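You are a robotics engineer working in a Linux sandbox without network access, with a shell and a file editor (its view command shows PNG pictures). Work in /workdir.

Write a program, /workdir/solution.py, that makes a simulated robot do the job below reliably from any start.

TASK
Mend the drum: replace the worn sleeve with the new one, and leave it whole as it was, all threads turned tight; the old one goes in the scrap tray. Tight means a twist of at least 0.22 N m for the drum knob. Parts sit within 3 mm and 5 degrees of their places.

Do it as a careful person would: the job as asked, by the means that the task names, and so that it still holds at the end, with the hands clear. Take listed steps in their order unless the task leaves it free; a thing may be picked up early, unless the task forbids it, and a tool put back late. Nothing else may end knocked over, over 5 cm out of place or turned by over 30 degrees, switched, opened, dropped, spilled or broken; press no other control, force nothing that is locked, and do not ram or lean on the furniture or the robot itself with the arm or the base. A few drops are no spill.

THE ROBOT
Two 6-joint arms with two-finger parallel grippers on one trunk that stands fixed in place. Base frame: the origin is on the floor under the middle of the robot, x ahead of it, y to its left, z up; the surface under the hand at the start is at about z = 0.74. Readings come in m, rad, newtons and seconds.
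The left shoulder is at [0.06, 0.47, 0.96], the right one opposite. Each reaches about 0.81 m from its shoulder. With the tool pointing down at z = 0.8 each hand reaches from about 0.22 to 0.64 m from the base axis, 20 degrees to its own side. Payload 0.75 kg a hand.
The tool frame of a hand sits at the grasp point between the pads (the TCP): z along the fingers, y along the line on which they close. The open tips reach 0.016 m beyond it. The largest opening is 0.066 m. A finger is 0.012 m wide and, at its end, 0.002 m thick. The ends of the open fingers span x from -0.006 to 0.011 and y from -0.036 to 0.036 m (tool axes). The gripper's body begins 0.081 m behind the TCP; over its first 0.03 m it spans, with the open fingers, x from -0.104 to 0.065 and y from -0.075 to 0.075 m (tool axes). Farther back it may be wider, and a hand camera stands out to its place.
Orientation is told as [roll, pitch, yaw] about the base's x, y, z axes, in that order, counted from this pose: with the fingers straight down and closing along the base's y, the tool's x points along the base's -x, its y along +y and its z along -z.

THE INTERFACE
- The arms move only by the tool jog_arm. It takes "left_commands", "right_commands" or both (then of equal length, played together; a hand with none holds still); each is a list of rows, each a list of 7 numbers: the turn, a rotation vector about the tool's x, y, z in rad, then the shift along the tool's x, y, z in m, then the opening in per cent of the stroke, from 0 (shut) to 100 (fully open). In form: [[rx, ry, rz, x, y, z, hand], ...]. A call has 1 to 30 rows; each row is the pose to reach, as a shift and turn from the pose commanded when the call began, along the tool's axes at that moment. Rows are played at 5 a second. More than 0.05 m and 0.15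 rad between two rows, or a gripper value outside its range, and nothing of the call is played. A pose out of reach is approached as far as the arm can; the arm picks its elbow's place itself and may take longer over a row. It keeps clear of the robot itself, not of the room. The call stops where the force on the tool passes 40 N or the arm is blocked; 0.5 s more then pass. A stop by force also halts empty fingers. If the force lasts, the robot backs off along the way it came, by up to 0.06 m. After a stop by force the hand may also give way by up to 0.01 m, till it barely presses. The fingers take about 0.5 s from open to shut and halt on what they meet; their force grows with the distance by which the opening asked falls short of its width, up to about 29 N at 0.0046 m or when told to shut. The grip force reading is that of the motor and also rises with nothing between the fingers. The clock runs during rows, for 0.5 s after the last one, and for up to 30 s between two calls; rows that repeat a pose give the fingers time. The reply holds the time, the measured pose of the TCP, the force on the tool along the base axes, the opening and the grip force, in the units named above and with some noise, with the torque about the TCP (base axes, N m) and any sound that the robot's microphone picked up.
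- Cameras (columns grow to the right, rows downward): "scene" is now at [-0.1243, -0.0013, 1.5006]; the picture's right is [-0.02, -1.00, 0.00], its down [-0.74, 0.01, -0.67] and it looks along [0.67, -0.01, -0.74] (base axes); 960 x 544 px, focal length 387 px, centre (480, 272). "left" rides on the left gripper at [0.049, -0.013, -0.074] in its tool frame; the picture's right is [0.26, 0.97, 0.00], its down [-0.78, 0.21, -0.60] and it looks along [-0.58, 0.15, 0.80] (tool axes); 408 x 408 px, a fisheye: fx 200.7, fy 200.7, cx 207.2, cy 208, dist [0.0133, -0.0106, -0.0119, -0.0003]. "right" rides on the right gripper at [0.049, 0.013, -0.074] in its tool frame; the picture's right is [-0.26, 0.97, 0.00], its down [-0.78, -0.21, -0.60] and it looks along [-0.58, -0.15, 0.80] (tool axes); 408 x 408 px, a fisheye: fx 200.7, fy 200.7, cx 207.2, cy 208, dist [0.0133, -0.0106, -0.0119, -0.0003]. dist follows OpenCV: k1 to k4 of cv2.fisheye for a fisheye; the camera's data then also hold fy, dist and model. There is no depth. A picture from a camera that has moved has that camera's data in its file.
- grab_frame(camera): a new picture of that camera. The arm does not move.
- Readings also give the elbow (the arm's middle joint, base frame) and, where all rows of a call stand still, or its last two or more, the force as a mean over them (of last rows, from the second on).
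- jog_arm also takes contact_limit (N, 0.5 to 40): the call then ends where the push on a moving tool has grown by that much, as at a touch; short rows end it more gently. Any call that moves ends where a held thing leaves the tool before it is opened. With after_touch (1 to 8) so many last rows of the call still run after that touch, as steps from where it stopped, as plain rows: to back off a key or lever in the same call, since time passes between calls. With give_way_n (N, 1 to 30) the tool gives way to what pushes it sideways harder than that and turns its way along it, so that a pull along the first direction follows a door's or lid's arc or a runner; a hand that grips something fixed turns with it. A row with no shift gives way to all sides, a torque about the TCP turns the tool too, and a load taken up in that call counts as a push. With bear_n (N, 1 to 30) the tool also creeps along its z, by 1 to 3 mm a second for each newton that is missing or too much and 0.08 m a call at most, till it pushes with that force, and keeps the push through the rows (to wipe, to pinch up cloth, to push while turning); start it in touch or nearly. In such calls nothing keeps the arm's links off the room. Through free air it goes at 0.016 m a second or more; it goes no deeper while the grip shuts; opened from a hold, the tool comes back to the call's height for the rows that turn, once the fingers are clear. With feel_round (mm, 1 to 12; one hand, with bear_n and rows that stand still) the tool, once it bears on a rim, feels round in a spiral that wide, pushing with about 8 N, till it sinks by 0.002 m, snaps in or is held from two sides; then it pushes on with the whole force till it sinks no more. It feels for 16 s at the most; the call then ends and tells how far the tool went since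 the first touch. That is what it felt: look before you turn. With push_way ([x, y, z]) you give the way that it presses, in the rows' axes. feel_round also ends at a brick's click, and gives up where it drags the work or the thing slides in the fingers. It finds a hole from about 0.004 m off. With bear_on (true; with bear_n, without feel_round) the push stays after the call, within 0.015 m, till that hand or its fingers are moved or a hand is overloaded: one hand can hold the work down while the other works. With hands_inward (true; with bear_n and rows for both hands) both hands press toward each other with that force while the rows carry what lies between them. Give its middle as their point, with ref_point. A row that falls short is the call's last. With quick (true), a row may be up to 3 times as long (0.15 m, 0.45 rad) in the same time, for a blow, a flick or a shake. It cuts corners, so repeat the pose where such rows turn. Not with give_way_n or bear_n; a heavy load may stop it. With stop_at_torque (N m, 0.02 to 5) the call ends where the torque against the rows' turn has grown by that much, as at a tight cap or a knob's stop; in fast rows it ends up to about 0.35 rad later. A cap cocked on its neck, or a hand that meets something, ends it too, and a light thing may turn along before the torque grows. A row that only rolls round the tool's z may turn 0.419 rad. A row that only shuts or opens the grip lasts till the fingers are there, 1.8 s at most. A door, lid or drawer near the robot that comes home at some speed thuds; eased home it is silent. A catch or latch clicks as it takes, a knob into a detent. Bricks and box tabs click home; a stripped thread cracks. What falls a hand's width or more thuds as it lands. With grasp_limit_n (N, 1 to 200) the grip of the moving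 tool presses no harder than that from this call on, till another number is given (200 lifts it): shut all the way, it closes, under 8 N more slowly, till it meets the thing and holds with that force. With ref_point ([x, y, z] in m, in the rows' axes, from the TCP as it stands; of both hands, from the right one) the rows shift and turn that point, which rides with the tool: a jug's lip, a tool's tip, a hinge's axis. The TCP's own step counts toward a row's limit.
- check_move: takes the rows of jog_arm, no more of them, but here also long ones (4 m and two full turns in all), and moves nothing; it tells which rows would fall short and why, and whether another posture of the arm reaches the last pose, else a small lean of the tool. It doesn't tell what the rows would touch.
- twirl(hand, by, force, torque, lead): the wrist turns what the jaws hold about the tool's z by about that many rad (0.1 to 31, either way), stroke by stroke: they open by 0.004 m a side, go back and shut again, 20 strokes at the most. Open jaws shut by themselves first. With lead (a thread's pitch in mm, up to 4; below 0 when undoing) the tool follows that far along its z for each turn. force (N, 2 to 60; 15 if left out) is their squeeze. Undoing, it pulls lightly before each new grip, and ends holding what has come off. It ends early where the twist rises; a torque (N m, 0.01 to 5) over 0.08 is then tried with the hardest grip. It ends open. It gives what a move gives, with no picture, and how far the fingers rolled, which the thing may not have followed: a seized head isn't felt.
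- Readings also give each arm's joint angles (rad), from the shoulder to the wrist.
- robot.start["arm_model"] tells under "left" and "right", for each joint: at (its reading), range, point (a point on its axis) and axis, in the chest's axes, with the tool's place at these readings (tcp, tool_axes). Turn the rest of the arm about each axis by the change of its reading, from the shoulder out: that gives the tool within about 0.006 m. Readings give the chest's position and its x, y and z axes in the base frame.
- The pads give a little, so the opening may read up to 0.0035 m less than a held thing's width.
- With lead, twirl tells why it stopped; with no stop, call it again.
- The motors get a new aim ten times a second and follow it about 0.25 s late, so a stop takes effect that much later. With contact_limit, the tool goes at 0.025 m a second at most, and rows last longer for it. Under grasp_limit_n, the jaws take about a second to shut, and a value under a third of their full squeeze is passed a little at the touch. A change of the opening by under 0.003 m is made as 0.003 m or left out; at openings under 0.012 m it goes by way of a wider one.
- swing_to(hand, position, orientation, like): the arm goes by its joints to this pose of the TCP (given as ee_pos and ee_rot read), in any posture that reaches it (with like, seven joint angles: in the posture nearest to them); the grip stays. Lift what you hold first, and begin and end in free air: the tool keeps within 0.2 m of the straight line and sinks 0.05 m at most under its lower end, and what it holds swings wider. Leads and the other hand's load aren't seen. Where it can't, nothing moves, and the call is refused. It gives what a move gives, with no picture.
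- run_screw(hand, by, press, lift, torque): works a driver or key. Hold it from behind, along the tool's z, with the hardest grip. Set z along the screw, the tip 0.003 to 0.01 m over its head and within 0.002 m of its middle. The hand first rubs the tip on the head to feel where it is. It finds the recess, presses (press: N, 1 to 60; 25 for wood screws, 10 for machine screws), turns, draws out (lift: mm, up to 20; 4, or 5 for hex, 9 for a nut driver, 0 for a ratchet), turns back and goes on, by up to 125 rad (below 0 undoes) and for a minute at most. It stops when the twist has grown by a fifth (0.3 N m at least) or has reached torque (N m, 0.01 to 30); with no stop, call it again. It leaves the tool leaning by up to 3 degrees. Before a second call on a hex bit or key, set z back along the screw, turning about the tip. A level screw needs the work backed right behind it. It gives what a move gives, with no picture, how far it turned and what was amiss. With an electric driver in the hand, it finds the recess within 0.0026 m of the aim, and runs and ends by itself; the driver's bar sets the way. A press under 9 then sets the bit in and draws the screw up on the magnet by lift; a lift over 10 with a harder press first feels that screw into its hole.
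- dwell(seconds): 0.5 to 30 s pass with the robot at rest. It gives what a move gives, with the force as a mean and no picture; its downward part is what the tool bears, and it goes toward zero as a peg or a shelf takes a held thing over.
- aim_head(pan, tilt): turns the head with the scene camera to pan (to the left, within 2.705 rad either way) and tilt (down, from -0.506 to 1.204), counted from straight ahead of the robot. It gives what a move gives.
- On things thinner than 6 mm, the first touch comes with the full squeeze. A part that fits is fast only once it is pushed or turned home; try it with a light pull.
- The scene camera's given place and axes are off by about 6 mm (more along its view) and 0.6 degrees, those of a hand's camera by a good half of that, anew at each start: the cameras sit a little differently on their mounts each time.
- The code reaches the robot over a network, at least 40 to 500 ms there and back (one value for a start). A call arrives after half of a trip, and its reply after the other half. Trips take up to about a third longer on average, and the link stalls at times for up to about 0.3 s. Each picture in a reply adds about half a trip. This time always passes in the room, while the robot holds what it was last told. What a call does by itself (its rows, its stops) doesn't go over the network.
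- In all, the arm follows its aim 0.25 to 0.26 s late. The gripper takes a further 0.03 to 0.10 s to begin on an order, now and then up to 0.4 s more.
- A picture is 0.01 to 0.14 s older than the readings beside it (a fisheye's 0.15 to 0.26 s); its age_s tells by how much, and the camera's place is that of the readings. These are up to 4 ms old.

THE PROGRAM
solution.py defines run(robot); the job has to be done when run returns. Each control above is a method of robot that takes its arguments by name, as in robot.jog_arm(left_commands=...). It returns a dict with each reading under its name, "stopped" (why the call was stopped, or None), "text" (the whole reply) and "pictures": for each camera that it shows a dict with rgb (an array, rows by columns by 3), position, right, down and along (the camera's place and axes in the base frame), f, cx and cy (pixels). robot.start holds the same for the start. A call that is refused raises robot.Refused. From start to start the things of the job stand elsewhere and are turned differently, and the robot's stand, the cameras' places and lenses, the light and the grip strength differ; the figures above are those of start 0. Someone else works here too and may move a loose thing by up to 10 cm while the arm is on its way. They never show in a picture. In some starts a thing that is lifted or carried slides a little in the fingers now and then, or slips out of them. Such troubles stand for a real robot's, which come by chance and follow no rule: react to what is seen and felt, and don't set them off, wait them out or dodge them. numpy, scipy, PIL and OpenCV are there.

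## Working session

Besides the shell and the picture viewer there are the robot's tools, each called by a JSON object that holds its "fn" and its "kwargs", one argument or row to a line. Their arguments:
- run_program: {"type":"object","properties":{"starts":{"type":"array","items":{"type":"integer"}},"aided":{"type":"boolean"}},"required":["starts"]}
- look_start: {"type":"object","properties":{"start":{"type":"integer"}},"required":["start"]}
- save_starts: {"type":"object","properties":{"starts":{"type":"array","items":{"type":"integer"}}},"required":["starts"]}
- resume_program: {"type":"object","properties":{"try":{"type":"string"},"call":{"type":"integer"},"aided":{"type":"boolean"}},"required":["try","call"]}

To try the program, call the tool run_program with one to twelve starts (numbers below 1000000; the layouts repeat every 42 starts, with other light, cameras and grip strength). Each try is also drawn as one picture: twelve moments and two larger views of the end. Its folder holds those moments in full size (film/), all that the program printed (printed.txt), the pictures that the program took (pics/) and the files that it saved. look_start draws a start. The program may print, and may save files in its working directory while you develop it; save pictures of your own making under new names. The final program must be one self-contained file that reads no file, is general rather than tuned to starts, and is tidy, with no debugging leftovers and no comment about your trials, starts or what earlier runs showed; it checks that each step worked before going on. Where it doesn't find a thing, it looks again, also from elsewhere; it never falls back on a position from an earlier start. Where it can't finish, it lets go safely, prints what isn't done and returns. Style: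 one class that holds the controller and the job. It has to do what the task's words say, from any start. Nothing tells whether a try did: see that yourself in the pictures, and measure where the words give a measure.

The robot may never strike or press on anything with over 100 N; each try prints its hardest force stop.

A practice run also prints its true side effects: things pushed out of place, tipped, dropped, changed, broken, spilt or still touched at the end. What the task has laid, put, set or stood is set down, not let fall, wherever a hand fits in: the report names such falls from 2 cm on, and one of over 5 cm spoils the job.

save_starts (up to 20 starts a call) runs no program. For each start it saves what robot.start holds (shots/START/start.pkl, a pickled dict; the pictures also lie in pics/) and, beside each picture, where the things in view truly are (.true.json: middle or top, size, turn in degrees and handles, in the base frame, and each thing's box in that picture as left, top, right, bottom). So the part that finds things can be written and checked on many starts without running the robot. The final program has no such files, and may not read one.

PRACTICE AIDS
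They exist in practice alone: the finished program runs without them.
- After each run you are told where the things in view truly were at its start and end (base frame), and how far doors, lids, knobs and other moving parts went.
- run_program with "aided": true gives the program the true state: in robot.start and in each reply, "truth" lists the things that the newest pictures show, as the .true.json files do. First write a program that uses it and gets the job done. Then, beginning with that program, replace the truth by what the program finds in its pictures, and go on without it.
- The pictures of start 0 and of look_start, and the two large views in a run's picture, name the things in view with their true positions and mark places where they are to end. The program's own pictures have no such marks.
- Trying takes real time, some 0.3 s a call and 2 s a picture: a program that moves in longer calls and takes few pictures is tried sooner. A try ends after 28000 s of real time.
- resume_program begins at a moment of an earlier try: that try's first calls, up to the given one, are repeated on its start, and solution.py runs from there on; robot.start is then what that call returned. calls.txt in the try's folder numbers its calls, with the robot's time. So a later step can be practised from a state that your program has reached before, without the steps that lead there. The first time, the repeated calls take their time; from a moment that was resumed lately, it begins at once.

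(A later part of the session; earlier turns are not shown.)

```bash
cd /workdir && cat src/5_job.py
```

```text
    # ------------------------------------------------------------------ taking and leaving parts

    def close_in(self, arm, thing, lean):
        """Bring the open hand just over the thing, following it if it is moved; returns the tool's axes."""
        if arm.opening < 100:
            self.release(arm)
        height, tilt = 0.08, thing.tilt
        for _ in range(8):
            R = self.approach(arm, thing, thing.p, lean, True)
            if R is None or thing.tilt != tilt:
                raise LookupError(f"the {thing.name} has to be taken another way")
            p, before = self.grasp_point(thing, thing.p, R), (thing.p, thing.R)
            if apart(thing.p, self.post.p) < 0.03:
                p[2] = max(p[2], SPINDLE_Z + 0.005)
            self.travel(arm, p + UP * height, R)
            self.locate(self.look(arm), thing)
            shift, spin = size(thing.p - before[0]), abs(wrap(turn_of(thing.R @ before[1].T)[2], np.pi / 3))
            if shift < 0.004 and spin < 0.1 and height < 0.05 and thing.tilt == tilt:
                return R
            height = 0.036 if shift < 0.03 else 0.08
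        raise LookupError(f"the {thing.name} does not keep still")

    def hold(self, arm, thing):
        """Check that the shut fingers have the thing, and note which way in it is to point up when it is put down."""
        if thing.tilt and arm.width > 0.018:
            thing.width = arm.width
        if abs(arm.width - thing.width) > 0.004:
            raise LookupError(f"the fingers missed the {thing.name}")
        p, R = self.pose(arm)
        thing.held = R.T @ (thing.p - p) * [1, 0, 1], R.T @ thing.R
        thing.top = thing.R.T @ turn(-np.sign(lean_of(R[2])) * thing.righting * R[:, 1]) @ UP if thing.tilt else UP
        arm.load, thing.place = thing, "hand"

    def pick(self, arm, thing, lean):
        R = self.close_in(arm, thing, lean)
        p = self.grasp_point(thing, thing.p, R)
        self.move(arm, p * FLAT + UP * min(self.pose(arm)[0][2], SPINDLE_Z + 0.025), R)
        self.move(arm, p + UP * 0.006, R)
        if not thing.tilt:
            self.locate(self.look(arm), thing)
            if size(self.grasp_point(thing, thing.p, R) - p) > 0.008 or thing.tilt:
                raise LookupError(f"the {thing.name} has been moved")
        self.settle(arm, self.grasp_point(thing, thing.p, R), R, 0.0015)
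        self.grip(arm, 0, grasp_limit_n=thing.squeeze)
        self.say(arm, "gripped " + thing.name)  #DEV
        self.hold(arm, thing)
        self.lift(arm)

    def lift(self, arm):
        thing, (p, R) = arm.load, self.pose(arm)
        rise = CLEAR_Z + thing.half - self.load_place(arm)[2] if apart(p, self.post.p) < 0.04 else 0.02
        if not self.move(arm, p + UP * max(rise, 0.005), R, step=0.007, free=False):
            raise LookupError(f"the {thing.name} does not come up")
        self.gauge(arm, self.look(arm))

    @staticmethod
    def carrying_lean(arm):
        return lean_of(arm.load.held[1] @ arm.load.top)

    @staticmethod
    def carrying_pose(arm, p, R):
        """The tool's pose near R with the held part at p, the right way up."""
        offset, axes = arm.load.held
        R = turn(np.cross(R @ axes @ arm.load.top, UP)) @ R
        return p - R @ offset, R

    def hover(self, arm, p, height):
        """Carry the held part to a height over where it is to go; returns the tool's axes and a picture from there."""
        R = self.approach(arm, arm.load, p, self.carrying_lean(arm))
        if R is None:
            raise LookupError(f"the place for the {arm.load.name} is out of reach")
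        self.travel(arm, *self.carrying_pose(arm, p + UP * height, R))
        view = self.look(arm)
        self.gauge(arm, view)
        return R, view

    def set_down(self, arm, spot):
        """Stand the held part at a spot on the mat, or without one in the tray."""
        thing, in_tray = arm.load, spot is None
        for _ in range(4):
            p = self.target(thing, "tray") if in_tray else spot
            R, view = self.hover(arm, p, 0.09 if in_tray else 0.02)
            if not in_tray:
                break
            self.locate(view, self.tray)
            if size(self.target(thing, "tray") - p) < 0.008:
                p = self.target(thing, "tray")
                self.move(arm, *self.carrying_pose(arm, p + UP * 0.035, R))
                break
        else:
            raise LookupError("the tray does not keep still")
        self.move(arm, *self.carrying_pose(arm, p - UP * 0.003, R), step=0.006, free=False)
        self.say(arm, "down")  #DEV
        if self.load_place(arm)[2] > p[2] + 0.007:
            raise LookupError(f"something is in the way of the {thing.name}")
        self.relax(arm)
        self.release(arm, STROKE if thing.tilt else thing.width + 0.012)
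        thing.p, thing.place = p, "astray" if thing.tilt else "tray" if in_tray else "mat"
        vars(thing).update(thing.lies[0], R=np.eye(3))
        tcp, R = self.pose(arm)
        self.move(arm, tcp + UP * 0.045, R)
        self.locate(self.look(arm), thing)

    def put_aside(self, arm, near):
        """Stand the held part on the nearest free spot that the arm reaches with its present hold."""
        spot = self.free_spot(arm.load, near, [(arm, self.carrying_lean(arm))])
        if spot is None:
            raise RuntimeError(f"there is no room for the {arm.load.name}")
        self.set_down(arm, spot)

    def put_on(self, arm):
        """Slip the held part over the core or the spindle, and down till it rests. The knob is kept in the hand."""
        thing = arm.load
        for _ in range(4):
            p = self.on_post(thing.seat)
            R, view = self.hover(arm, p, CLEAR_Z + thing.half - p[2])
            self.locate(view, self.post)
            if apart(self.post.p, p) < 0.004:
                break
        height = thing.entry
        for _ in range(4):
            self.move(arm, *self.carrying_pose(arm, self.on_post(height + 0.004), R))
            view = self.look(arm)
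            self.gauge(arm, view)
            self.locate(view, self.post)
            self.settle(arm, *self.carrying_pose(arm, self.on_post(height + 0.003), R), 0.0008)
            self.say(arm, "over")  #DEV
            height = self.work_down(arm, R)
            if height < thing.rest + 0.002:
                break
        else:
            raise LookupError(f"the {thing.name} does not go on")
        thing.p, thing.place = self.on_post(thing.rest), "post"
        if thing is not self.knob:
            self.relax(arm)
            self.release(arm)
            self.move(arm, self.pose(arm)[0] * FLAT + UP * (SPINDLE_Z + 0.025), R)
            thing.place = "lost"
            self.find(thing)

    def work_down(self, arm, R):
        """Lower the held part; where it catches, slide it to and fro across the post's axis. Returns its height."""
        thing, p, sweep = arm.load, self.load_place(arm), 0.0
        for _ in range(14):
            height = self.height(p)
            drop = 0.003 if sweep else 0.08 if thing.rest + 0.02 < height < thing.entry - 0.004 else 0.01
            goal = self.on_post(max(height - drop, thing.rest - 0.004))
            across = turn(UP * 0.3) @ unit((goal - p) * FLAT)
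            pose = self.carrying_pose(arm, goal + sweep * across, R)
            self.move(arm, *pose, step=0.002 if sweep else 0.005, free=False)
            self.say(arm, f"work {sweep:.4f}")  #DEV
            last, p = p, self.load_place(arm)
            if self.height(p) < thing.rest + 0.002:
                break
            if p[2] < (last[2] - 0.0015 if sweep else goal[2] + 0.0025):
                sweep = 0.0
            elif not sweep or apart(p, last) < 0.0007:
                sweep = np.clip(sweep + 0.0006, 0.002, 0.0045)
        return self.height(p)

    def load_place(self, arm):
        p, R = self.pose(arm)
        return p + R @ arm.load.held[0]

    def bring(self, thing, goal):
        """Take a part to the "post", the "mat" or the "tray", by way of the mat if one trip won't do."""
        for _ in range(7):
            if thing.place == goal and (goal != "post" or self.height(thing.p) < thing.rest + 0.002):
                return
            self.glance()
            arm, lean, spot = self.plan(thing, goal)
            self.note("PLAN", thing.name, goal, arm.name, lean, spot)  #DEV
            self.pick(arm, thing, lean)
            if spot is None and goal == "post":
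                self.put_on(arm)
            else:
                self.set_down(arm, spot)
        raise RuntimeError(f"the {thing.name} does not get to its place")

    # ------------------------------------------------------------------ the knob

    def knob_range(self, arm):
        """The least lean with which the arm can turn the knob, and how far it then rolls to either side.

        A lean blurs the reading of the twist, so near the seat it is kept small at the cost of short strokes.
        """
        p = self.on_post(self.knob.rest)
        for lean in np.arange(0, LEANS[-1], 0.05):
            limit = 2.6 if not lean else 0.6 if self.knob_gap() < 0.002 else 1.1
            R = self.attitude(arm, p, limit, lean)
            if self.overreach(arm, self.grasp_point(self.knob, p, R), R) < (0.0 if lean else 0.008):
                return lean, limit
        raise RuntimeError("the knob is out of reach")

    def knob_lean(self):
        return max(self.knob_range(self.fitter)[0], self.plan(self.knob, "mat")[1])

    def knob_gap(self):
        return self.height(self.knob.p) - self.knob.seat

    def swing(self, arm, angle, lean, step=0.4, press=0.0, **options):
        """Turn the hand about the knob's axis, anticlockwise from above; False if it was stopped."""
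        count = int(abs(angle) / (min(step, 0.1) if lean else step)) + 1
        angles = np.arange(1, count + 1) * angle / count
        if not lean:
            aims = arm.aim - np.outer(angles, np.eye(6)[5]) * np.sign(arm.axes[5] @ arm.tool[:, 2])
            return self.play(arm, [[0, 0, -a, 0, 0, 0] for a in angles], aims, **options)
        p = self.knob.p
        attitudes = [self.attitude(arm, p, roll, lean) for roll in self.roll_of(arm, p, self.pose(arm)[1]) + angles]
        poses = [(self.grasp_point(self.knob, p - UP * press, R), R) for R in attitudes]
        return self.follow(arm, poses, free=arm.opening > 0, **options)

    def seize_knob(self, arm, way):
        """Take the knob by its flats at the start of a stroke; returns the lean and the stroke's angle."""
        knob = self.knob
        lean, limit = self.knob_range(arm)
        self.release(arm, 0.06)
        p0, R0 = self.pose(arm)
        roll = self.roll_of(arm, knob.p, R0)
        R = self.attitude(arm, knob.p, roll, lean)
        if size(p0 - self.grasp_point(knob, knob.p, R)) > 0.01 or size(turn_of(R0.T @ R)) > 0.1:
            self.move(arm, self.grasp_point(knob, knob.p, R), R)
        self.swing(arm, -way * ((limit + way * roll) // knob.period) * knob.period, lean)
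        before = knob.p
        self.locate(self.look(arm), knob)
        if apart(knob.p, before) > 0.008:
            raise LookupError("the post has been moved")
        roll = self.roll_of(arm, knob.p, self.pose(arm)[1])
        roll += wrap(self.roll_of(arm, knob.p, knob.R) - roll, knob.period)
        R = self.attitude(arm, knob.p, roll, lean)
        self.settle(arm, self.grasp_point(knob, knob.p, R), R, 0.0013)
        self.grip(arm, 0, grasp_limit_n=200)
        if abs(arm.width - knob.width) > 0.004:
            raise LookupError("the fingers missed the knob")
        return lean, way * limit - roll

    def crack(self, arm):
        """Break the knob loose, bearing down so that the post isn't turned along; returns the angle turned."""
        for press in (0.009, 0.015, 0.021):
            self.nudge(arm, -press)
            self.swing(arm, 0.15, 0.0, 0.05)
            self.say(arm, "crack")  #DEV
            if arm.twist > -TIGHT:
                return 0.15
            self.swing(arm, -0.15, 0.0, 0.05)
        raise LookupError("the knob does not come loose")

    def pull_knob(self, arm):
        """Pull lightly, and look whether the knob comes up without the post. If not, the pull is taken back."""
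        rise = self.nudge(arm, 0.005)
        self.say(arm, f"pull {self.knob_gap() * 1e3:.2f} {rise * 1e3:.1f}")  #DEV
        if rise > 0.0025:
            self.knob.p = self.knob.p + UP * rise
            self.locate(self.look(arm), self.knob)
            if self.height(self.knob.p) > self.knob.rest + 0.0022:
                return True
        self.nudge(arm, -0.001 - rise)
        return False

    def unscrew(self):
        """Turn the knob till a light pull lifts it off, and stand it on the mat."""
        arm, knob = self.fitter, self.knob
        if knob.place != "post":
            return
        self.close_in(arm, knob, self.knob_lean())
        for _ in range(40):
            lean, angle = self.seize_knob(arm, 1)
            if self.knob_gap() < 0.0015:
                angle -= self.crack(arm)
            else:
                self.nudge(arm, -0.002)
            self.swing(arm, angle, lean, press=0.003)
            if self.height(knob.p) + PITCH * angle / (2 * np.pi) > knob.rest and self.pull_knob(arm):
                spot = self.plan(knob, "mat")[2]
                self.hold(arm, knob)
                self.lift(arm)
                self.put_aside(arm, spot)
                return
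        raise RuntimeError("the knob does not come off")

    def run_down(self, arm, angle, lean):
        """One clockwise stroke, in short pieces near the seat lest the post be turned along. False if it binds."""
        late = self.knob_gap() + PITCH * angle / (2 * np.pi) < 0.0015
        press, pieces = (0.009, int(-angle / 0.25) + 1) if late else (0.004, 1)
        self.nudge(arm, -press)
        return all(self.swing(arm, angle / pieces, lean, 0.13 if late else 0.4, press, stop_at_torque=0.25)
                   and arm.twist < 0.35 for _ in range(pieces))

    def wind_up(self, arm):
        """Bear down and roll the wrist on in small steps; True if the knob holds against the twist."""
        self.nudge(arm, -0.01)
        twists = [0.0]
        while len(twists) < 10 and min(twists[-2:]) < TIGHT:
            self.swing(arm, -0.015, 0.0)
            twists.append(arm.twist)
        self.say(arm, f"wind {np.round(twists, 2)}")  #DEV
        return min(twists[-2:]) >= TIGHT

    def screw(self):
        """Put the knob on and turn it tight. If it doesn't follow the thread, it is taken off again."""
        arm, knob = self.fitter, self.knob
        self.bring(knob, "post")
        if not arm.load:
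            self.close_in(arm, knob, self.knob_lean())
        due = self.knob_gap()
        while self.knob_gap() < due + 2.5 * PITCH:
            lean, angle = self.seize_knob(arm, -1)
            if self.height(knob.p) > knob.rest + 0.0022:
                self.hold(arm, knob)
                raise LookupError("the knob sits askew on the spindle")
            due += PITCH * angle / (2 * np.pi)
            free = self.run_down(arm, angle, lean)
            self.say(arm, f"screw {self.knob_gap() * 1e3:.1f} due {due * 1e3:.1f}")  #DEV
            if not free and self.knob_gap() < 0.0035 and self.wind_up(arm):
                self.release(arm)
                self.nudge(arm, 0.03)
                self.locate(self.look(arm), knob)
                self.note("FINAL", self.knob_gap())  #DEV
                if self.knob_gap() < 0.0025:
                    return
        self.release(arm)
        self.unscrew()
        raise LookupError("the knob does not run down its thread")

    # ------------------------------------------------------------------ the job

    def get_ready(self):
        """Find the mat and what stands on it, and let each arm learn its errors from views of the whole mat."""
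        known = [self.calibrate_mount(arm) for arm in self.arms]
        self.make_way()
        if not all(mount or self.calibrate_mount(arm) for arm, mount in zip(self.arms, known)):
            raise LookupError("a hand's camera does not see its fingers")
        if not any(self.find_mat(pan, tilt) for pan, tilt in ((0.15, 0.9), (-0.15, 0.8), (0.45, 0.8))):
            raise LookupError("the mat is nowhere to be seen")
        view = self.survey()
        for thing in (self.post, self.tray, self.new):
            fit = self.detect(view, thing, self.mat.p, 0.4)
            if fit:
                self.record(thing, fit)
                self.seen(view, thing, fit)  #DEV
            else:
                thing.place = "lost"
        self.fitter = min(self.arms, key=lambda arm: size(arm.points[1] - self.post.p))
        for arm in sorted(self.arms, key=lambda arm: arm is self.fitter):
            side = np.sign(arm.points[1][1])
            for across, roll in ((0.0, 0.0), (0.0, 0.9), (0.2, 1.0)):
                way = (self.mat.p - side * across * self.mat.R[:, 1] - arm.points[1]) * FLAT
                p = arm.points[1] + unit(way) * min(size(way), 0.5) + UP * 0.07
                self.travel(arm, p, self.attitude(arm, p, side * roll))
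                self.look(arm)

    def check_tray(self):
        """Look whether the worn sleeve is still in the tray, and put it back if it isn't."""
        view = self.look_at(self.tray.p)
        self.locate(view, self.tray)
        self.locate(view, self.worn)
        self.bring(self.worn, "tray")

    def free_hands(self):
        for arm in self.arms:
            if arm.load:
                self.lift(arm)
                self.put_aside(arm, arm.load.p)
            elif arm.opening < 100:
                self.release(arm)

    def attempt(self, name, step, *args):
        """Do a step, beginning with free hands and every thing's place known; after a mishap, begin it again."""
        for _ in range(10):
            try:
                self.free_hands()
                for thing in self.things:
                    if thing.place == "lost":
                        self.find(thing)
                self.fitter = self.nearer_arm(self.post.p)
                return step(*args)
            except LookupError as error:
                mishap = error
                print(f"An attempt to {name} failed, as {error}.")
                self.trouble()  #DEV
        raise RuntimeError(mishap)

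    def mend(self):
        steps = [("find the things", self.get_ready),
                 ("undo the knob", self.unscrew),
                 ("put the knob aside", self.bring, self.knob, "mat"),
                 ("take the flange off", self.bring, self.flange, "mat"),
                 ("take the blue sleeve off", self.bring, self.blue, "mat"),
                 ("put the worn sleeve in the tray", self.bring, self.worn, "tray"),
                 ("fit the new sleeve", self.bring, self.new, "post"),
                 ("put the blue sleeve back", self.bring, self.blue, "post"),
                 ("put the flange back", self.bring, self.flange, "post"),
                 ("screw the knob tight", self.screw),
                 ("check the tray", self.check_tray)]
        failures = (LookupError, RuntimeError, ValueError, self.robot.Refused)
        try:
            while steps:
                self.attempt(*steps[0])
                steps.pop(0)
            print("The drum is mended, and the worn sleeve is in the scrap tray.")
        except failures as error:
            print(f"Stopped, as {error}. Not done: {'; '.join(step[0] for step in steps)}.")
            self.trouble()  #DEV
        for withdraw in (self.free_hands, self.make_way):
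            try:
                withdraw()
            except failures as error:
                print(f"The hands may not be free and clear, as {error}.")
```

```bash
cd /workdir && cat src/0_head.py && cat dev/exp_wind.py
```

```text
"""Replace the worn sleeve of a sanding drum that stands on its setting post."""
from types import SimpleNamespace as Bag

import cv2
import numpy as np
from scipy.spatial.transform import Rotation

UP = np.array([0.0, 0.0, 1.0])
FLAT = np.array([1.0, 1.0, 0.0])
DOWN = np.diag([-1.0, 1.0, -1.0])       # the tool's axes with the fingers straight down
JOINTS = [0, 1, 3, 4, 5, 6]             # the readings that belong to real joints
STROKE = 0.066
STAND_X, STAND_Z = 0.17, 0.835          # the upper front edge of the robot's stand
TABLE_Z = 0.74
MAT_Z = 0.75
MAT_HALF = np.array([0.1627, 0.338])
TRAVEL_Z = MAT_Z + 0.19                 # from here on a held part clears the post
SPINDLE_Z = MAT_Z + 0.132
CLEAR_Z = SPINDLE_Z + 0.012
TRAY_HALF = np.array([0.06, 0.05])
TRAY_FLOOR = 0.004
PITCH = 0.0015
TIGHT = 0.47                            # the twist to read, in N m: the 0.22 asked for, friction and a margin
EASY = 0.004                            # the margin of reach and of room that is sought
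LEANS = (0.0, 0.15, 0.3, 0.45, 0.6, 0.75, 0.9)
BACK_LEANS = (-0.15, -0.3, -0.45)       # for what stands close to the robot
RIGHTING_LEANS = (-0.3, 0.45, -0.45, 0.6, -0.15, 0.3, -0.6, 0.15)

# Points in the tool's frame: on the fingers' rail, the open fingers, the bracket ahead and the camera behind.
RAIL = np.array([[x, y, -0.079] for x in (-0.036, 0.0, 0.036) for y in np.linspace(-0.075, 0.075, 9)])
HAND = np.r_[RAIL,
             [[0.003 + edge * x, side * y, z] for side in (-1, 1) for edge in (-1, 1)
              for x, y, z in ((0.007, 0.036, 0.016), (0.014, 0.047, -0.01), (0.022, 0.06, -0.04))],
             [[x, y, z] for y in (-0.025, 0.0, 0.025)
              for x, z in ((-0.104, -0.095), (-0.082, -0.09), (-0.06, -0.09), (0.05, -0.07), (0.068, -0.075))]]
# Balls that cover a finger: the place along the tool's z, and the radius.
FINGER = ((0.006, 0.008), (-0.012, 0.016), (-0.036, 0.026), (-0.06, 0.032))

# Middle and half range of each colour as (ln R/G, ln B/G, ln G), counted from the mat's colour, and whether it glares.
TINTS = {
    "mat": (0.0, 0.0, -0.2, 0.08, 0.08, 0.9, 0),
    "grey": (0.1, 0.13, 0.1, 0.08, 0.07, 0.8, 1),
    "alloy": (0.12, 0.11, 0.35, 0.08, 0.07, 0.55, 1),
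    "dark": (0.14, 0.09, -0.75, 0.09, 0.09, 0.7, 0),
    "yellow": (0.24, -0.46, 0.1, 0.28, 0.4, 1.1, 1),
    "red": (0.72, -0.1, -0.9, 0.36, 0.2, 1.4, 0),
    "blue": (-0.19, 0.42, -0.6, 0.2, 0.2, 1.3, 0),
    "tan": (0.24, -0.12, -0.4, 0.12, 0.14, 0.8, 0),
}
GLARE = np.float32([0, 0, 3])           # stands for the colour of what is too bright for the camera


def turn(vector):
    return Rotation.from_rotvec(vector).as_matrix()


def turn_of(matrix):
    return Rotation.from_matrix(matrix).as_rotvec()


def unit(v):
    return v / (np.linalg.norm(v, axis=-1, keepdims=True) + 1e-12)


def size(v):
    return np.linalg.norm(v, axis=-1)


def lean_of(up):
    """The tool's lean at which this direction in its frame points up."""
    return np.arctan2(-up[0], -up[2])


def apart(a, b):
    return size((a - b) * FLAT)


def margin(box, half, points):
    """How far points lie inside a rectangle."""
    return (half - np.abs((points - box.p) @ box.R[:, :2])).min(-1)


def wrap(angle, period=2 * np.pi):
    return (angle + period / 2) % period - period / 2


def grid(*ticks):
    return np.stack(np.meshgrid(*ticks), -1).reshape(-1, len(ticks))


def ring(radius, z, count=48, lobes=0.0):
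    angle = np.arange(count) * 2 * np.pi / count
    radius = radius + lobes * np.cos(6 * angle)
    return np.c_[radius * np.cos(angle), radius * np.sin(angle), np.full(count, z)]


def oblong(half, z, step):
    corners = np.c_[np.array([[1, 1], [-1, 1], [-1, -1], [1, -1], [1, 1]]) * half, np.full(5, z)]
    return np.vstack([np.linspace(a, b, int(size(b - a) / step), endpoint=False) for a, b in zip(corners, corners[1:])])


def rim(points, face, tint):
    """Edge points round a loop; face is 1 for a top edge, -1 for a bottom edge, 0 if it is always seen."""
    along = unit(np.roll(points, -1, 0) - np.roll(points, 1, 0))
    return np.c_[points, along, np.cross(along, UP), np.tile(np.r_[face * UP, TINTS[tint]], (len(points), 1))]


def flank(points, heights, tint):
    """Edge points on a wall, seen where the wall turns out of sight."""
    out = np.cross(unit(np.roll(points, -1, 0) - points), UP)
    rest = np.c_[0 * out + UP, out, np.roll(out, 1, 0), np.tile(TINTS[tint], (len(points), 1))]
    return np.vstack([np.c_[points + UP * z, rest] for z in heights])


def outline(*edges):
    points, along, wall, face, tint = np.split(np.vstack(edges), [3, 6, 9, 12], 1)
    return Bag(points=points, along=along, wall=wall, face=face, tint=tint)


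def likeness(tint, colours):
    middle, span, glares = np.split(np.float32(tint), [3, 6], -1)
    near = 1 / (1 + np.square(np.square((colours - middle) / span)).sum(-1))
    return np.where(colours[..., 2] == GLARE[2], glares[..., 0], near)


def make_thing(name, radius, upright, *toppled, seat=None, **figures):
    """A thing and the ways in which it can lie. Each way tells its shape about its middle, and:

    half: the middle's height; period: the turn that repeats it; pinch: how far over the middle the pads take it;
    width: their opening then; tilt: its turn away from upright; righting: the turn that tips it back;
    tipped: how much higher its middle is after that.
    Of a part of the drum, seat is the middle's height on the post, rest that to which it slides by itself,
    and entry that where it first meets the post.
    Its place is "post", "mat", "tray", "hand", "lost", or "astray" if it has been found again.
    """
    upright = dict(dict(tilt=0.0, righting=0.0, tipped=0.0, period=0.0), **upright)
    return Bag(name=name, radius=radius, lies=[upright] + [dict(upright, **lie) for lie in toppled], **upright,
               seat=seat, **figures, p=UP * (seat or upright["half"]), R=np.eye(3), place="mat")


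def turns_of(thing):
    """Turns about the vertical that cover all the looks of a thing, lying as it does."""
    yaws = np.arange(0, max(thing.period - 0.1, 0.1), max(np.pi / 12, thing.period / 16))
    return [turn(UP * yaw) @ turn([thing.tilt, 0, 0]) for yaw in yaws]


def make_post():
    return make_thing("post", 0.062, dict(
        half=0.01, edges=outline(rim(ring(0.0618, 0.0, 72), 0, "grey")),
        patches=[(ring(0.057, 0.001, 24), "grey"), (ring(0.018, 0.1, 12), "dark")]))


def make_tray():
    return make_thing("scrap tray", size(TRAY_HALF), dict(
        half=0.014, period=np.pi, edges=outline(rim(oblong(TRAY_HALF, 0.014, 0.006), 0, "grey")),
        patches=[(np.vstack([oblong(TRAY_HALF - 0.004, 0.014, 0.014), ring(0.02, 0.014, 8)]), "grey")]))


def make_knob():
    star, hub = ring(0.0187, 0.0, 72, 0.0023), ring(0.011, 0.0, 36)
    upright = dict(half=0.0115, period=np.pi / 3, pinch=0.001, width=0.0353,
                   edges=outline(rim(star + UP * 0.0115, 1, "dark"), rim(star, -1, "dark"),
                                 rim(ring(0.0076, 0.0127, 36), 0, "yellow")),
                   patches=[(ring(0.017, 0.01, 24, 0.0023), "dark"), (ring(0.004, 0.0127, 6), "yellow")])
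    toppled = dict(width=0.04, pinch=-0.003,
                   edges=outline(rim(star + UP * 0.0055, 1, "dark"), rim(star - UP * 0.007, -1, "dark"),
                                 rim(hub - UP * 0.0175, -1, "dark"), flank(star, (-0.004, -0.001, 0.002), "dark"),
                                 flank(hub, (-0.016, -0.014, -0.012), "dark")),
                   patches=[(np.vstack([ring(0.017, z, 12, 0.0023) for z in (-0.005, 0.004)]
                                       + [ring(radius, -0.016, 8) for radius in (0.005, 0.009)]), "dark")])
    return make_thing("knob", 0.021, upright,
                      dict(tilt=0.75, righting=0.7, half=0.016, tipped=-0.004, period=2 * np.pi, width=0.039),
                      dict(toppled, tilt=np.pi / 2, righting=0.85, half=0.018, tipped=0.003, period=2 * np.pi),
                      dict(toppled, tilt=np.pi, righting=1.35, half=0.0055, tipped=0.015, pinch=0.002, width=0.0353),
                      seat=0.1305, rest=0.139, entry=0.1435, squeeze=200)


def make_flange():
    return make_thing("flange", 0.027, dict(
        half=0.005, pinch=0.0025, width=0.0525,
        edges=outline(rim(ring(0.0271, 0.005), 0, "alloy"), rim(ring(0.0065, 0.005, 16)[::-1], 0, "alloy")),
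        patches=[(np.vstack([ring(0.0245, 0.005, 20), ring(0.014, 0.005, 8)]), "alloy")]),
        seat=0.114, rest=0.114, entry=0.137, squeeze=200)


def make_sleeve(name, tint, seat):
    outer = [rim(ring(0.0258, face * 0.019), face, tint) for face in (1, -1)]
    inner = [rim(ring(0.0239, face * 0.019, 36)[::-1], face, tint) for face in (1, -1)]
    upright = dict(half=0.019, pinch=0.002, width=0.049, edges=outline(*outer, *inner),
                   patches=[(np.vstack([ring(0.024, z, 14) for z in (-0.017, 0, 0.017)]), tint)])
    lying = dict(tilt=np.pi / 2, righting=0.85, half=0.0258, tipped=0.0055, period=np.pi, pinch=-0.004,
                 edges=outline(*outer, flank(ring(0.0258, 0.0, 24), np.linspace(-0.015, 0.015, 9), tint)))
    return make_thing(name, 0.0255, upright, lying, seat=seat, rest=seat, entry=0.128, squeeze=15)


class DrumMender:
    """The controller and the job. Places are kept in a frame that is tied to the green mat."""

    def __init__(self, robot):
        self.robot = robot
        self.arms = [self.make_arm(name) for name in ("left", "right")]
        self.take(robot.start)
        for arm in self.arms:
            arm.aim = arm.q - self.slack(arm, arm.q)[0]
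        self.mat = make_thing("mat", size(MAT_HALF), dict(
            half=0.0, period=np.pi, edges=outline(rim(oblong(MAT_HALF, 0.0, 0.011), 0, "mat"))))
        self.post, self.tray, self.knob, self.flange = make_post(), make_tray(), make_knob(), make_flange()
        self.blue = make_sleeve("blue sleeve", "blue", 0.089)
        self.worn = make_sleeve("worn sleeve", "tan", 0.051)
        self.new = make_sleeve("new sleeve", "red", 0.051)
        self.things = [self.post, self.tray, self.knob, self.flange, self.blue, self.worn, self.new]
        for thing in (self.knob, self.flange, self.blue, self.worn):
            thing.place = "post"
        self.fitter = None              # the arm that works at the post

def run(robot):
    def show(tag,r): print(tag,r['left_ee_pos'],r['left_ee_rot'],'F',r['left_wrist_force'],'T',r['left_torque'],'w',r['left_width'],r['stopped'] or '',[l for l in r['text'].split('\n') if 'heard' in l] or '')
    def truth():
        T=robot.grab_frame(camera='left')['truth']
        print('   ',*[f"{t['name'][-11:]} {t['centre'][2]} y{t['yaw']:.0f} t{t.get('tilt')};" for t in T if 'centre' in t and any(k in t['name'] for k in ('post','flange','core','knob','fine','new'))])
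    show('start',robot.start); truth()
    for i in range(16):
        show(i,robot.jog_arm(left_commands=[[0,0,0.015,0,0,0,0]]))
        if i%4==3: truth()
    robot.jog_arm(left_commands=[[0,0,0,0,0,0,90]]); truth()
```

```bash
cd /workdir && cat src/1_kin.py src/2_motion.py
```

```text
    # ------------------------------------------------------------------ the arms' model

    def make_arm(self, name):
        model = self.robot.start["arm_model"][name]
        chest = np.array(self.robot.start["chest position"])
        points, tcp = np.array(model["point"])[JOINTS] + chest, np.array(model["tcp"]) + chest
        spread = np.r_[[0.012] * 3, 0.005, 0.005, 0.02, [0.02] * 3, [0.05] * 3, 0.03, 0.03, 0.005, 0.005]
        bones = size(points[2] - points[1]), size(points[4] - points[2])
        return Bag(name=name, at=np.array(model["at"])[JOINTS], limits=np.array(model["range"])[JOINTS],
                   points=points, axes=unit(np.array(model["axis"])[JOINTS]), tcp=tcp,
                   tool=turn(turn_of(np.array(model["tool_axes"]).T)), hand=size(tcp - points[4]),
                   bones=bones, bias=np.zeros(len(spread)), doubt=np.diag(spread ** 2), play=np.zeros(6),
                   opening=100.0, load=None, parked=False)

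    @staticmethod
    def forward(arm, q):
        """The tool's place and axes, the Jacobian and the joints' places."""
        R, t, axes, points = np.eye(3), np.zeros(3), [], []
        for Q, axis, point in zip(turn(arm.axes * (q - arm.at)[:, None]), arm.axes, arm.points):
            axes.append(R @ axis)
            points.append(R @ point + t)
            R, t = R @ Q, t + R @ (point - Q @ point)
        p = R @ arm.tcp + t
        return p, R @ arm.tool, np.c_[np.cross(axes, p - np.array(points)), axes].T, points

    def inverse(self, arm, p, R, q):
        for _ in range(40):
            p0, R0, J, _ = self.forward(arm, q)
            miss = np.r_[p - p0, turn_of(R @ R0.T)]
            if np.abs(miss).max() < 2e-5:
                break
            step = np.linalg.solve(J.T @ J + 1e-5 * np.eye(6), J.T @ miss)
            q = np.clip(q + step * min(1.0, 0.3 / np.abs(step).max()), *arm.limits.T)
        return q

    def levers(self, arm, q):
        """How far the hand's weight hangs out from the shoulder and from the elbow."""
        p, _, _, points = self.forward(arm, q)
        return size(((p + points[4]) / 2 - points[1:3]) * FLAT)

    @staticmethod
    def stand_basis(p):
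        basis = np.eye(6)
        basis[:3, 3:] = np.cross(np.eye(3), p - [0.4, 0.1, MAT_Z]).T
        return basis

    def error_basis(self, arm, q):
        """How offsets of the stand, the joints and the hand, and the arm's sag move the tool from where it is read."""
        p, R, J, _ = self.forward(arm, q)
        return np.c_[self.stand_basis(p), J, J[:, 1:3] * self.levers(arm, q), np.r_[np.zeros((3, 2)), R[:, :2]]]

    def slack(self, arm, q):
        """Middle and half width of the band in which friction lets each joint rest off its aim."""
        lever = self.levers(arm, q)[0]
        return (np.array([0, 0.051 * lever, 0.006, 0, 0.001, 0]),
                np.array([0.004, 0.045 * lever, 0.007, 0.003, 0.004, 0.003]))

    def pose(self, arm):
        """Where the tool truly is."""
        error = self.error_basis(arm, arm.q) @ arm.bias + arm.play
        return arm.read[0] + error[:3], turn(error[3:]) @ arm.read[1]

    def joints_for(self, arm, p, R, q):
        for _ in range(2):
            error = self.error_basis(arm, q) @ arm.bias + arm.play
            read = p - error[:3], turn(-error[3:]) @ R
            stretch = read[0] - arm.hand * read[1][:, 2] - arm.points[1]
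            q = self.inverse(arm, read[0] - unit(stretch) * max(size(stretch) - sum(arm.bones) + 0.002, 0), read[1], q)
        return q

    def overreach(self, arm, p, R):
        """By how much a pose lies beyond easy reach. In a nearly straight arm, friction reads as a large force."""
        shoulder = arm.points[1] + self.stand_basis(arm.points[1])[:3] @ arm.bias[:6]
        return size(p - arm.hand * R[:, 2] - shoulder) - sum(arm.bones) + 0.033

    @staticmethod
    def wrist_bend(arm, p, R):
        """The angle by which the tool hangs down from the forearm. A nearly straight wrist can't be steered."""
        way, (upper, fore) = p - arm.hand * R[:, 2] - arm.points[1], arm.bones
        dip = np.arccos(np.clip((way @ way + fore ** 2 - upper ** 2) / (2 * size(way) * fore), -1, 1))
        axis = unit(np.cross(UP, way))
        forearm = turn(dip * axis) @ unit(way)
        return np.arccos(forearm @ R[:, 2]) * np.sign(np.cross(forearm, R[:, 2]) @ axis)

    def take(self, reply):
        for arm in self.arms:
            arm.read = (np.array(reply[arm.name + "_ee_pos"]),
                        Rotation.from_euler("xyz", reply[arm.name + "_ee_rot"]).as_matrix() @ DOWN)
            q = np.array(reply[arm.name + "_joint angles"])[JOINTS]
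            arm.q = np.clip(self.inverse(arm, *arm.read, q), q - 0.003, q + 0.003)
            arm.width = reply[arm.name + "_width"]
            arm.push = reply[arm.name + "_wrist_force"][2]  #DEV
            arm.twist = -arm.read[1][:, 2] @ reply[arm.name + "_torque"]

    # ------------------------------------------------------------------ motion

    def play(self, arm, rows, aims, **options):
        """Play rows, which stand for these joint aims; False if they were stopped."""
        rows = [[*map(float, row), arm.opening] for row in rows]
        try:
            reply = self.robot.jog_arm(**{arm.name + "_commands": rows}, **options)
        except self.robot.Refused as refusal:
            raise LookupError(f"a move was refused: {refusal}") from None
        self.take(reply)
        if not reply["stopped"]:
            arm.aim = aims[-1]
        elif "measured" in reply["stopped"]:
            arm.aim = arm.q
        else:
            way = np.vstack([np.linspace(a, b, 100) for a, b in zip([arm.aim, *aims], aims)])
            arm.aim = way[size(way + self.slack(arm, arm.q)[0] - arm.q).argmin()]
        if np.abs(arm.aim - arm.q).max() > 0.15:
            self.note("RESYNC", arm.aim - arm.q)  #DEV
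            arm.aim = arm.q - self.slack(arm, arm.q)[0]
        self.heard(arm, reply)  #DEV
        if arm.load and ("left the tool" in (reply["stopped"] or "") or arm.width < arm.load.width - 0.012):
            thing, arm.load = arm.load, None
            thing.p, thing.place = self.pose(arm)[0], "lost"
            raise LookupError(f"the {thing.name} slipped out of the fingers")
        return not reply["stopped"]

    def send(self, arm, aims, **options):
        p0, R0 = self.forward(arm, arm.aim)[:2]
        poses = [self.forward(arm, aim)[:2] for aim in aims]
        return self.play(arm, [np.r_[turn_of(R0.T @ R), R0.T @ (p - p0)] for p, R in poses], aims, **options)

    def follow(self, arm, poses, free=True, **options):
        """Go through true poses. Each joint is aimed ahead by its sag and its friction."""
        q = arm.q
        lead = arm.aim + self.slack(arm, q)[0] - q
        aims, run = [arm.aim], np.zeros(6)
        for p, R in poses:
            last, q = q, self.joints_for(arm, p, R, q)
            sag, band = self.slack(arm, q)
            run = np.where(run * (q - last) >= 0, run, 0) + q - last
            wanted = np.where(np.abs(run) > 0.001, np.sign(run) * band, np.clip(lead, -band, band))
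            lead = lead + np.clip(wanted - lead, -0.03, 0.03)
            if np.abs(wanted - lead).max() > 1e-6:
                aims.append(last + lead - sag)
                lead = lead + np.clip(wanted - lead, -0.03, 0.03)
            (p0, R0), (p1, R1) = (self.forward(arm, aim)[:2] for aim in (aims[-1], q + lead - sag))
            count = int(max(size(p1 - p0) / 0.048, size(turn_of(R1 @ R0.T)) / 0.145)) + 1
            aims += list(np.linspace(aims[-1], q + lead - sag, count + 1)[1:])
        for first in range(1, len(aims), 24):
            if not self.send(arm, aims[first:first + 24], **options):
                return False
        if free:
            arm.aim = np.where(np.abs(run) > 0.001, (arm.aim + arm.q + lead - sag) / 2, arm.aim)
        return True

    @staticmethod
    def line(start, end, step):
        shift, spin = end[0] - start[0], turn_of(end[1] @ start[1].T)
        count = int(max(size(shift) / step, size(spin) / 0.09)) + 1
        return [(start[0] + shift * k, turn(spin * k) @ start[1]) for k in np.arange(1, count + 1) / count]

    def move(self, arm, p, R, step=0.01, **options):
        return self.follow(arm, self.line(self.pose(arm), (p, R), step), **options)

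    def nudge(self, arm, rise):
        """Pull up or press down from where the tool is; returns how far it rose."""
        p, R = self.pose(arm)
        self.move(arm, p + UP * rise, R, step=0.004, free=False)
        return self.pose(arm)[0][2] - p[2]

    def relax(self, arm):
        """Stop pushing: aim at where the joints are."""
        self.send(arm, [arm.q - self.slack(arm, arm.q)[0]])

    def settle(self, arm, p, R, within=0.001):
        """Friction ends each move a little off: repeat it till one ends near enough, asking less as the tries go on."""
        for ease in 1 + (np.arange(10) / 6) ** 2:
            p0, R0 = self.pose(arm)
            if max(apart(p0, p) / within, abs(p0[2] - p[2]) / 0.0015, size(turn_of(R @ R0.T)) / 0.02) < ease:
                return
            self.move(arm, p, R)
        if size(self.pose(arm)[0] - p) > 0.006:
            raise LookupError("the hand did not get to its place")

    def travel(self, arm, p, R):
        """Go to a pose, or as near as the arm reaches, passing over everything on the mat."""
        self.make_way(arm)
        arm.parked = False
        self.fly(arm, p, R)

    def fly(self, arm, p, R):
        def in_reach(p, R):
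            while self.overreach(arm, p, R) > 0:
                p = p - 0.002 * unit((p - arm.points[1]) * FLAT)
            return p, R

        for _ in range(3):
            p0, R0 = self.pose(arm)
            stops = [(p, R)]
            if apart(in_reach(p, R)[0], p0) > 0.025 or size(turn_of(R @ R0.T)) > 0.4:
                a, b = (np.maximum(end, [-1, -1, TRAVEL_Z]) for end in (p0, p))
                roll = (self.roll_of(arm, p0, R0) + self.roll_of(arm, p, R)) / 2
                halfway = self.attitude(arm, (a + b) / 2, roll, (lean_of(R0[2]) + lean_of(R[2])) / 2)
                stops = [(a, R0), ((a + b) / 2, halfway), (b, R), (p, R)]
            poses = [(p0, R0)]
            for stop in stops:
                poses += self.line(poses[-1], in_reach(*stop), 0.025)
            if self.follow(arm, poses[1:]) and size(self.pose(arm)[0] - poses[-1][0]) < 0.03:
                return
            self.note("REFLY", self.pose(arm)[0] - poses[-1][0])  #DEV
        raise RuntimeError(f"the {arm.name} arm is blocked")

    def make_way(self, but=None):
        """Park the arms at the sides."""
        for arm in self.arms:
            if arm is not but and not arm.parked:
                p = arm.points[1] + [0.27, 0, 0.12]
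                self.fly(arm, p, self.attitude(arm, p))
                arm.parked = True

    def grip(self, arm, width, **options):
        arm.opening = float(np.clip(100 * width / STROKE, 0, 100))
        self.play(arm, [np.zeros(6)], [arm.aim], **options)

    def release(self, arm, width=STROKE):
        arm.load = None
        self.grip(arm, width)

    @staticmethod
    def attitude(arm, p, roll=0.0, lean=0.0):
        """The tool pointing down at p, rolled from the way out from the shoulder and leaning away from its camera."""
        x, y, _ = p - arm.points[1]
        return turn(UP * (np.arctan2(y, x) + roll)) @ turn([0, -lean, 0]) @ DOWN

    def roll_of(self, arm, p, R):
        x, y, _ = R[:, 1] @ self.attitude(arm, p)
        return np.arctan2(x, y)
```

```bash
cd /workdir && ls runs/044_start4061 runs/046_start4061 && grep -n -i -E "screw|wind|FINAL" runs/044_start4061/notes.txt | cut -c1-220 | tail -50; cat runs/046_start4061/printed.txt | cut -c1-260
```

```text
runs/044_start4061:
calls.txt
film
film.png
pics
printed.txt
solution.py

runs/046_start4061:
calls.txt
film
film.png
pics
printed.txt
solution.py
start [0.4863, 0.0774, 0.8907] [-0.045, -0.188, -0.313] F [12.0, -12.4, 13.2] T [0.46, 0.54, 0.0] w 0.0354  
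    etting post 0.816 y-45 t0; teel flange 0.779 y-45 t0; new sleeve 0.801 y-46 t0; fine sleeve 0.839 y-44 t0; lloy flange 0.863 y-44 t0; drum knob 0.88 y-76 t0;
0 [0.4862, 0.0775, 0.8904] [-0.046, -0.19, -0.316] F [-0.2, -0.4, 1.7] T [0.49, 0.43, 0.15] w 0.0354  
1 [0.4864, 0.0771, 0.8898] [-0.045, -0.192, -0.325] F [5.4, -6.3, 5.6] T [0.5, 0.5, 0.18] w 0.0354  
2 [0.4864, 0.0771, 0.8893] [-0.042, -0.194, -0.34] F [-14.1, 12.5, 6.4] T [-0.39, -0.26, 0.1] w 0.0354  
3 [0.4867, 0.0772, 0.8891] [-0.038, -0.196, -0.359] F [4.3, -4.6, 4.1] T [0.51, 0.4, 0.15] w 0.0354  
    etting post 0.816 y-45 t0; teel flange 0.779 y-45 t0; new sleeve 0.801 y-47 t0; fine sleeve 0.839 y-44 t0; lloy flange 0.863 y-44 t0; drum knob 0.88 y-79 t0;
4 [0.4865, 0.0771, 0.8883] [-0.037, -0.196, -0.368] F [-4.4, 3.7, 0.6] T [-0.15, 0.04, 0.14] w 0.0354  
5 [0.4865, 0.0771, 0.8884] [-0.037, -0.196, -0.37] F [-15.3, 14.0, -1.1] T [-0.4, -0.2, 0.31] w 0.0354  
6 [0.4865, 0.0771, 0.8884] [-0.037, -0.193, -0.374] F [-15.8, 14.2, -0.3] T [-0.27, -0.4, 0.58] w 0.0354  
7 [0.4866, 0.0771, 0.8883] [-0.037, -0.194, -0.384] F [-12.5, 11.5, -0.3] T [-0.06, -0.25, 0.69] w 0.0354  
    etting post 0.816 y-45 t0; teel flange 0.779 y-45 t0; new sleeve 0.801 y-47 t0; fine sleeve 0.839 y-44 t0; lloy flange 0.863 y-44 t0; drum knob 0.88 y-80 t0;
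8 [0.4868, 0.077, 0.8884] [-0.033, -0.194, -0.397] F [1.7, -1.8, 3.2] T [0.09, 0.5, 0.61] w 0.0354  
9 [0.4869, 0.0768, 0.8881] [-0.024, -0.197, -0.452] F [10.0, -9.5, 6.6] T [0.16, 0.54, 0.04] w 0.0354  
10 [0.4868, 0.0769, 0.8881] [-0.021, -0.197, -0.461] F [-10.3, 10.8, 0.4] T [-0.57, -0.07, 0.07] w 0.0354  
11 [0.4868, 0.0769, 0.8881] [-0.019, -0.197, -0.476] F [-8.5, 8.7, 0.4] T [-0.46, -0.03, 0.12] w 0.0354  
    etting post 0.816 y-45 t0; teel flange 0.779 y-46 t0; new sleeve 0.801 y-47 t0; fine sleeve 0.839 y-45 t0; lloy flange 0.863 y-45 t0; drum knob 0.88 y-85 t0;
12 [0.4868, 0.0769, 0.8881] [-0.016, -0.197, -0.489] F [-7.3, 8.3, 5.3] T [-0.36, -0.08, 0.18] w 0.0354  
13 [0.4868, 0.0769, 0.8881] [-0.016, -0.197, -0.49] F [-8.4, 6.3, -0.4] T [-0.25, -0.32, 0.54] w 0.0354  
14 [0.4869, 0.0769, 0.8881] [-0.016, -0.196, -0.494] F [-7.8, 5.7, -0.3] T [-0.19, -0.42, 0.65] w 0.0354  
15 [0.487, 0.0767, 0.8879] [-0.009, -0.197, -0.537] F [11.7, -9.2, 6.0] T [0.06, 0.63, 0.11] w 0.0354  
    etting post 0.816 y-45 t0; teel flange 0.779 y-46 t0; new sleeve 0.801 y-47 t0; fine sleeve 0.839 y-45 t0; lloy flange 0.863 y-45 t0; drum knob 0.88 y-88 t0;
    etting post 0.816 y-45 t0; teel flange 0.779 y-46 t0; new sleeve 0.801 y-47 t0; fine sleeve 0.839 y-45 t0; lloy flange 0.863 y-45 t0; drum knob 0.88 y-89 t0;grep: runs/044_start4061/notes.txt: No such file or directory
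```

```bash
cd /workdir && ls runs/043_start41 && grep -n -i -E "crack|pull|screw|wind|FINAL" runs/043_start41/notes.txt | cut -c1-230 | tail -50; sed -n 465,490p runs/043_start41/calls.txt | cut -c1-220
```

```text
calls.txt
film
film.png
log.pkl
notes.txt
plays.txt
printed.txt
solution.py
13:46 t69 crack [483.  218.6 892. ] [ 0.5 -0.5] roll -1.468 w 0.0352 Fz 20.5 Tz -0.18
16:57 t84 crack [482.6 217.  891.9] [ 0.2 -0.4] roll -1.446 w 0.0352 Fz 15.3 Tz -0.15
31:119 t171 pull 7.77 3.5 [484.5 218.8 902.8] [0.2 0.3] roll 2.592 w 0.0352 Fz -9.7 Tz 0.05
131:349 t436 screw 8.6 due 7.4 [483.5 217.3 898.7] [-0.2  0.1] roll -2.580 w 0.0352 Fz 11.0 Tz 0.09
134:357 t448 screw 7.3 due 6.4 [484.1 217.6 898.2] [-0.  -0.3] roll -2.582 w 0.0352 Fz 8.7 Tz 0.06
137:365 t461 screw 6.2 due 5.4 [484.5 217.5 896.8] [-0.2 -0.1] roll -2.577 w 0.0352 Fz 11.8 Tz 0.06
140:373 t473 screw 4.7 due 4.4 [484.  217.4 896.5] [-0. -0.] roll -2.584 w 0.0352 Fz 13.5 Tz 0.06
143:381 t486 screw 4.3 due 3.4 [484.8 217.5 894.7] [ 0.  -0.2] roll -2.583 w 0.0352 Fz 11.6 Tz 0.03
146:389 t498 screw 3.3 due 2.4 [483.5 217.2 894.3] [-0.2  0.1] roll -2.583 w 0.0352 Fz 10.4 Tz 0.03
149:413 t525 screw 2.2 due 1.4 [485.1 217.3 892.2] [ 0.4 -0.6] roll -2.587 w 0.0352 Fz 13.5 Tz 0.06
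152:437 t552 screw 1.4 due 0.4 [485.2 216.7 891.9] [ 0.1 -0.5] roll -2.582 w 0.0352 Fz 16.1 Tz 0.08
155:462 t580 screw 0.3 due -0.6 [485.3 216.5 887.5] [ 0.1 -0.1] roll -2.589 w 0.0355 Fz 12.1 Tz 0.14
159:478 t599 screw -0.8 due -1.6 [486.8 215.4 888.3] [ 0.2 -1. ] roll -0.456 w 0.0355 Fz 0.7 Tz -0.12
160:482 t603 wind [0.   0.28 0.52 0.57] [487.3 215.2 887.9] [ 0.7 -1.3] roll -0.444 w 0.0355 Fz 10.0 Tz 0.57
163:486 t608 FINAL -0.001818446945632879
465 585.7 s dwell
466 585.8 s grab_frame
467 587.1 s jog_arm
468 588.6 s jog_arm
469 590.0 s jog_arm
470 591.0 s jog_arm
471 592.0 s jog_arm
472 593.0 s jog_arm
473 594.0 s jog_arm
474 595.0 s jog_arm
475 596.0 s jog_arm
476 597.1 s jog_arm
477 598.1 s jog_arm
478 599.3 s jog_arm
479 600.5 s jog_arm
480 601.3 s jog_arm
481 602.1 s jog_arm
482 602.9 s jog_arm
483 604.7 s jog_arm
484 607.1 s jog_arm
485 608.2 s dwell
486 608.3 s grab_frame
487 611.2 s jog_arm
488 612.3 s dwell
489 612.4 s grab_frame
490 618.0 s jog_arm
```

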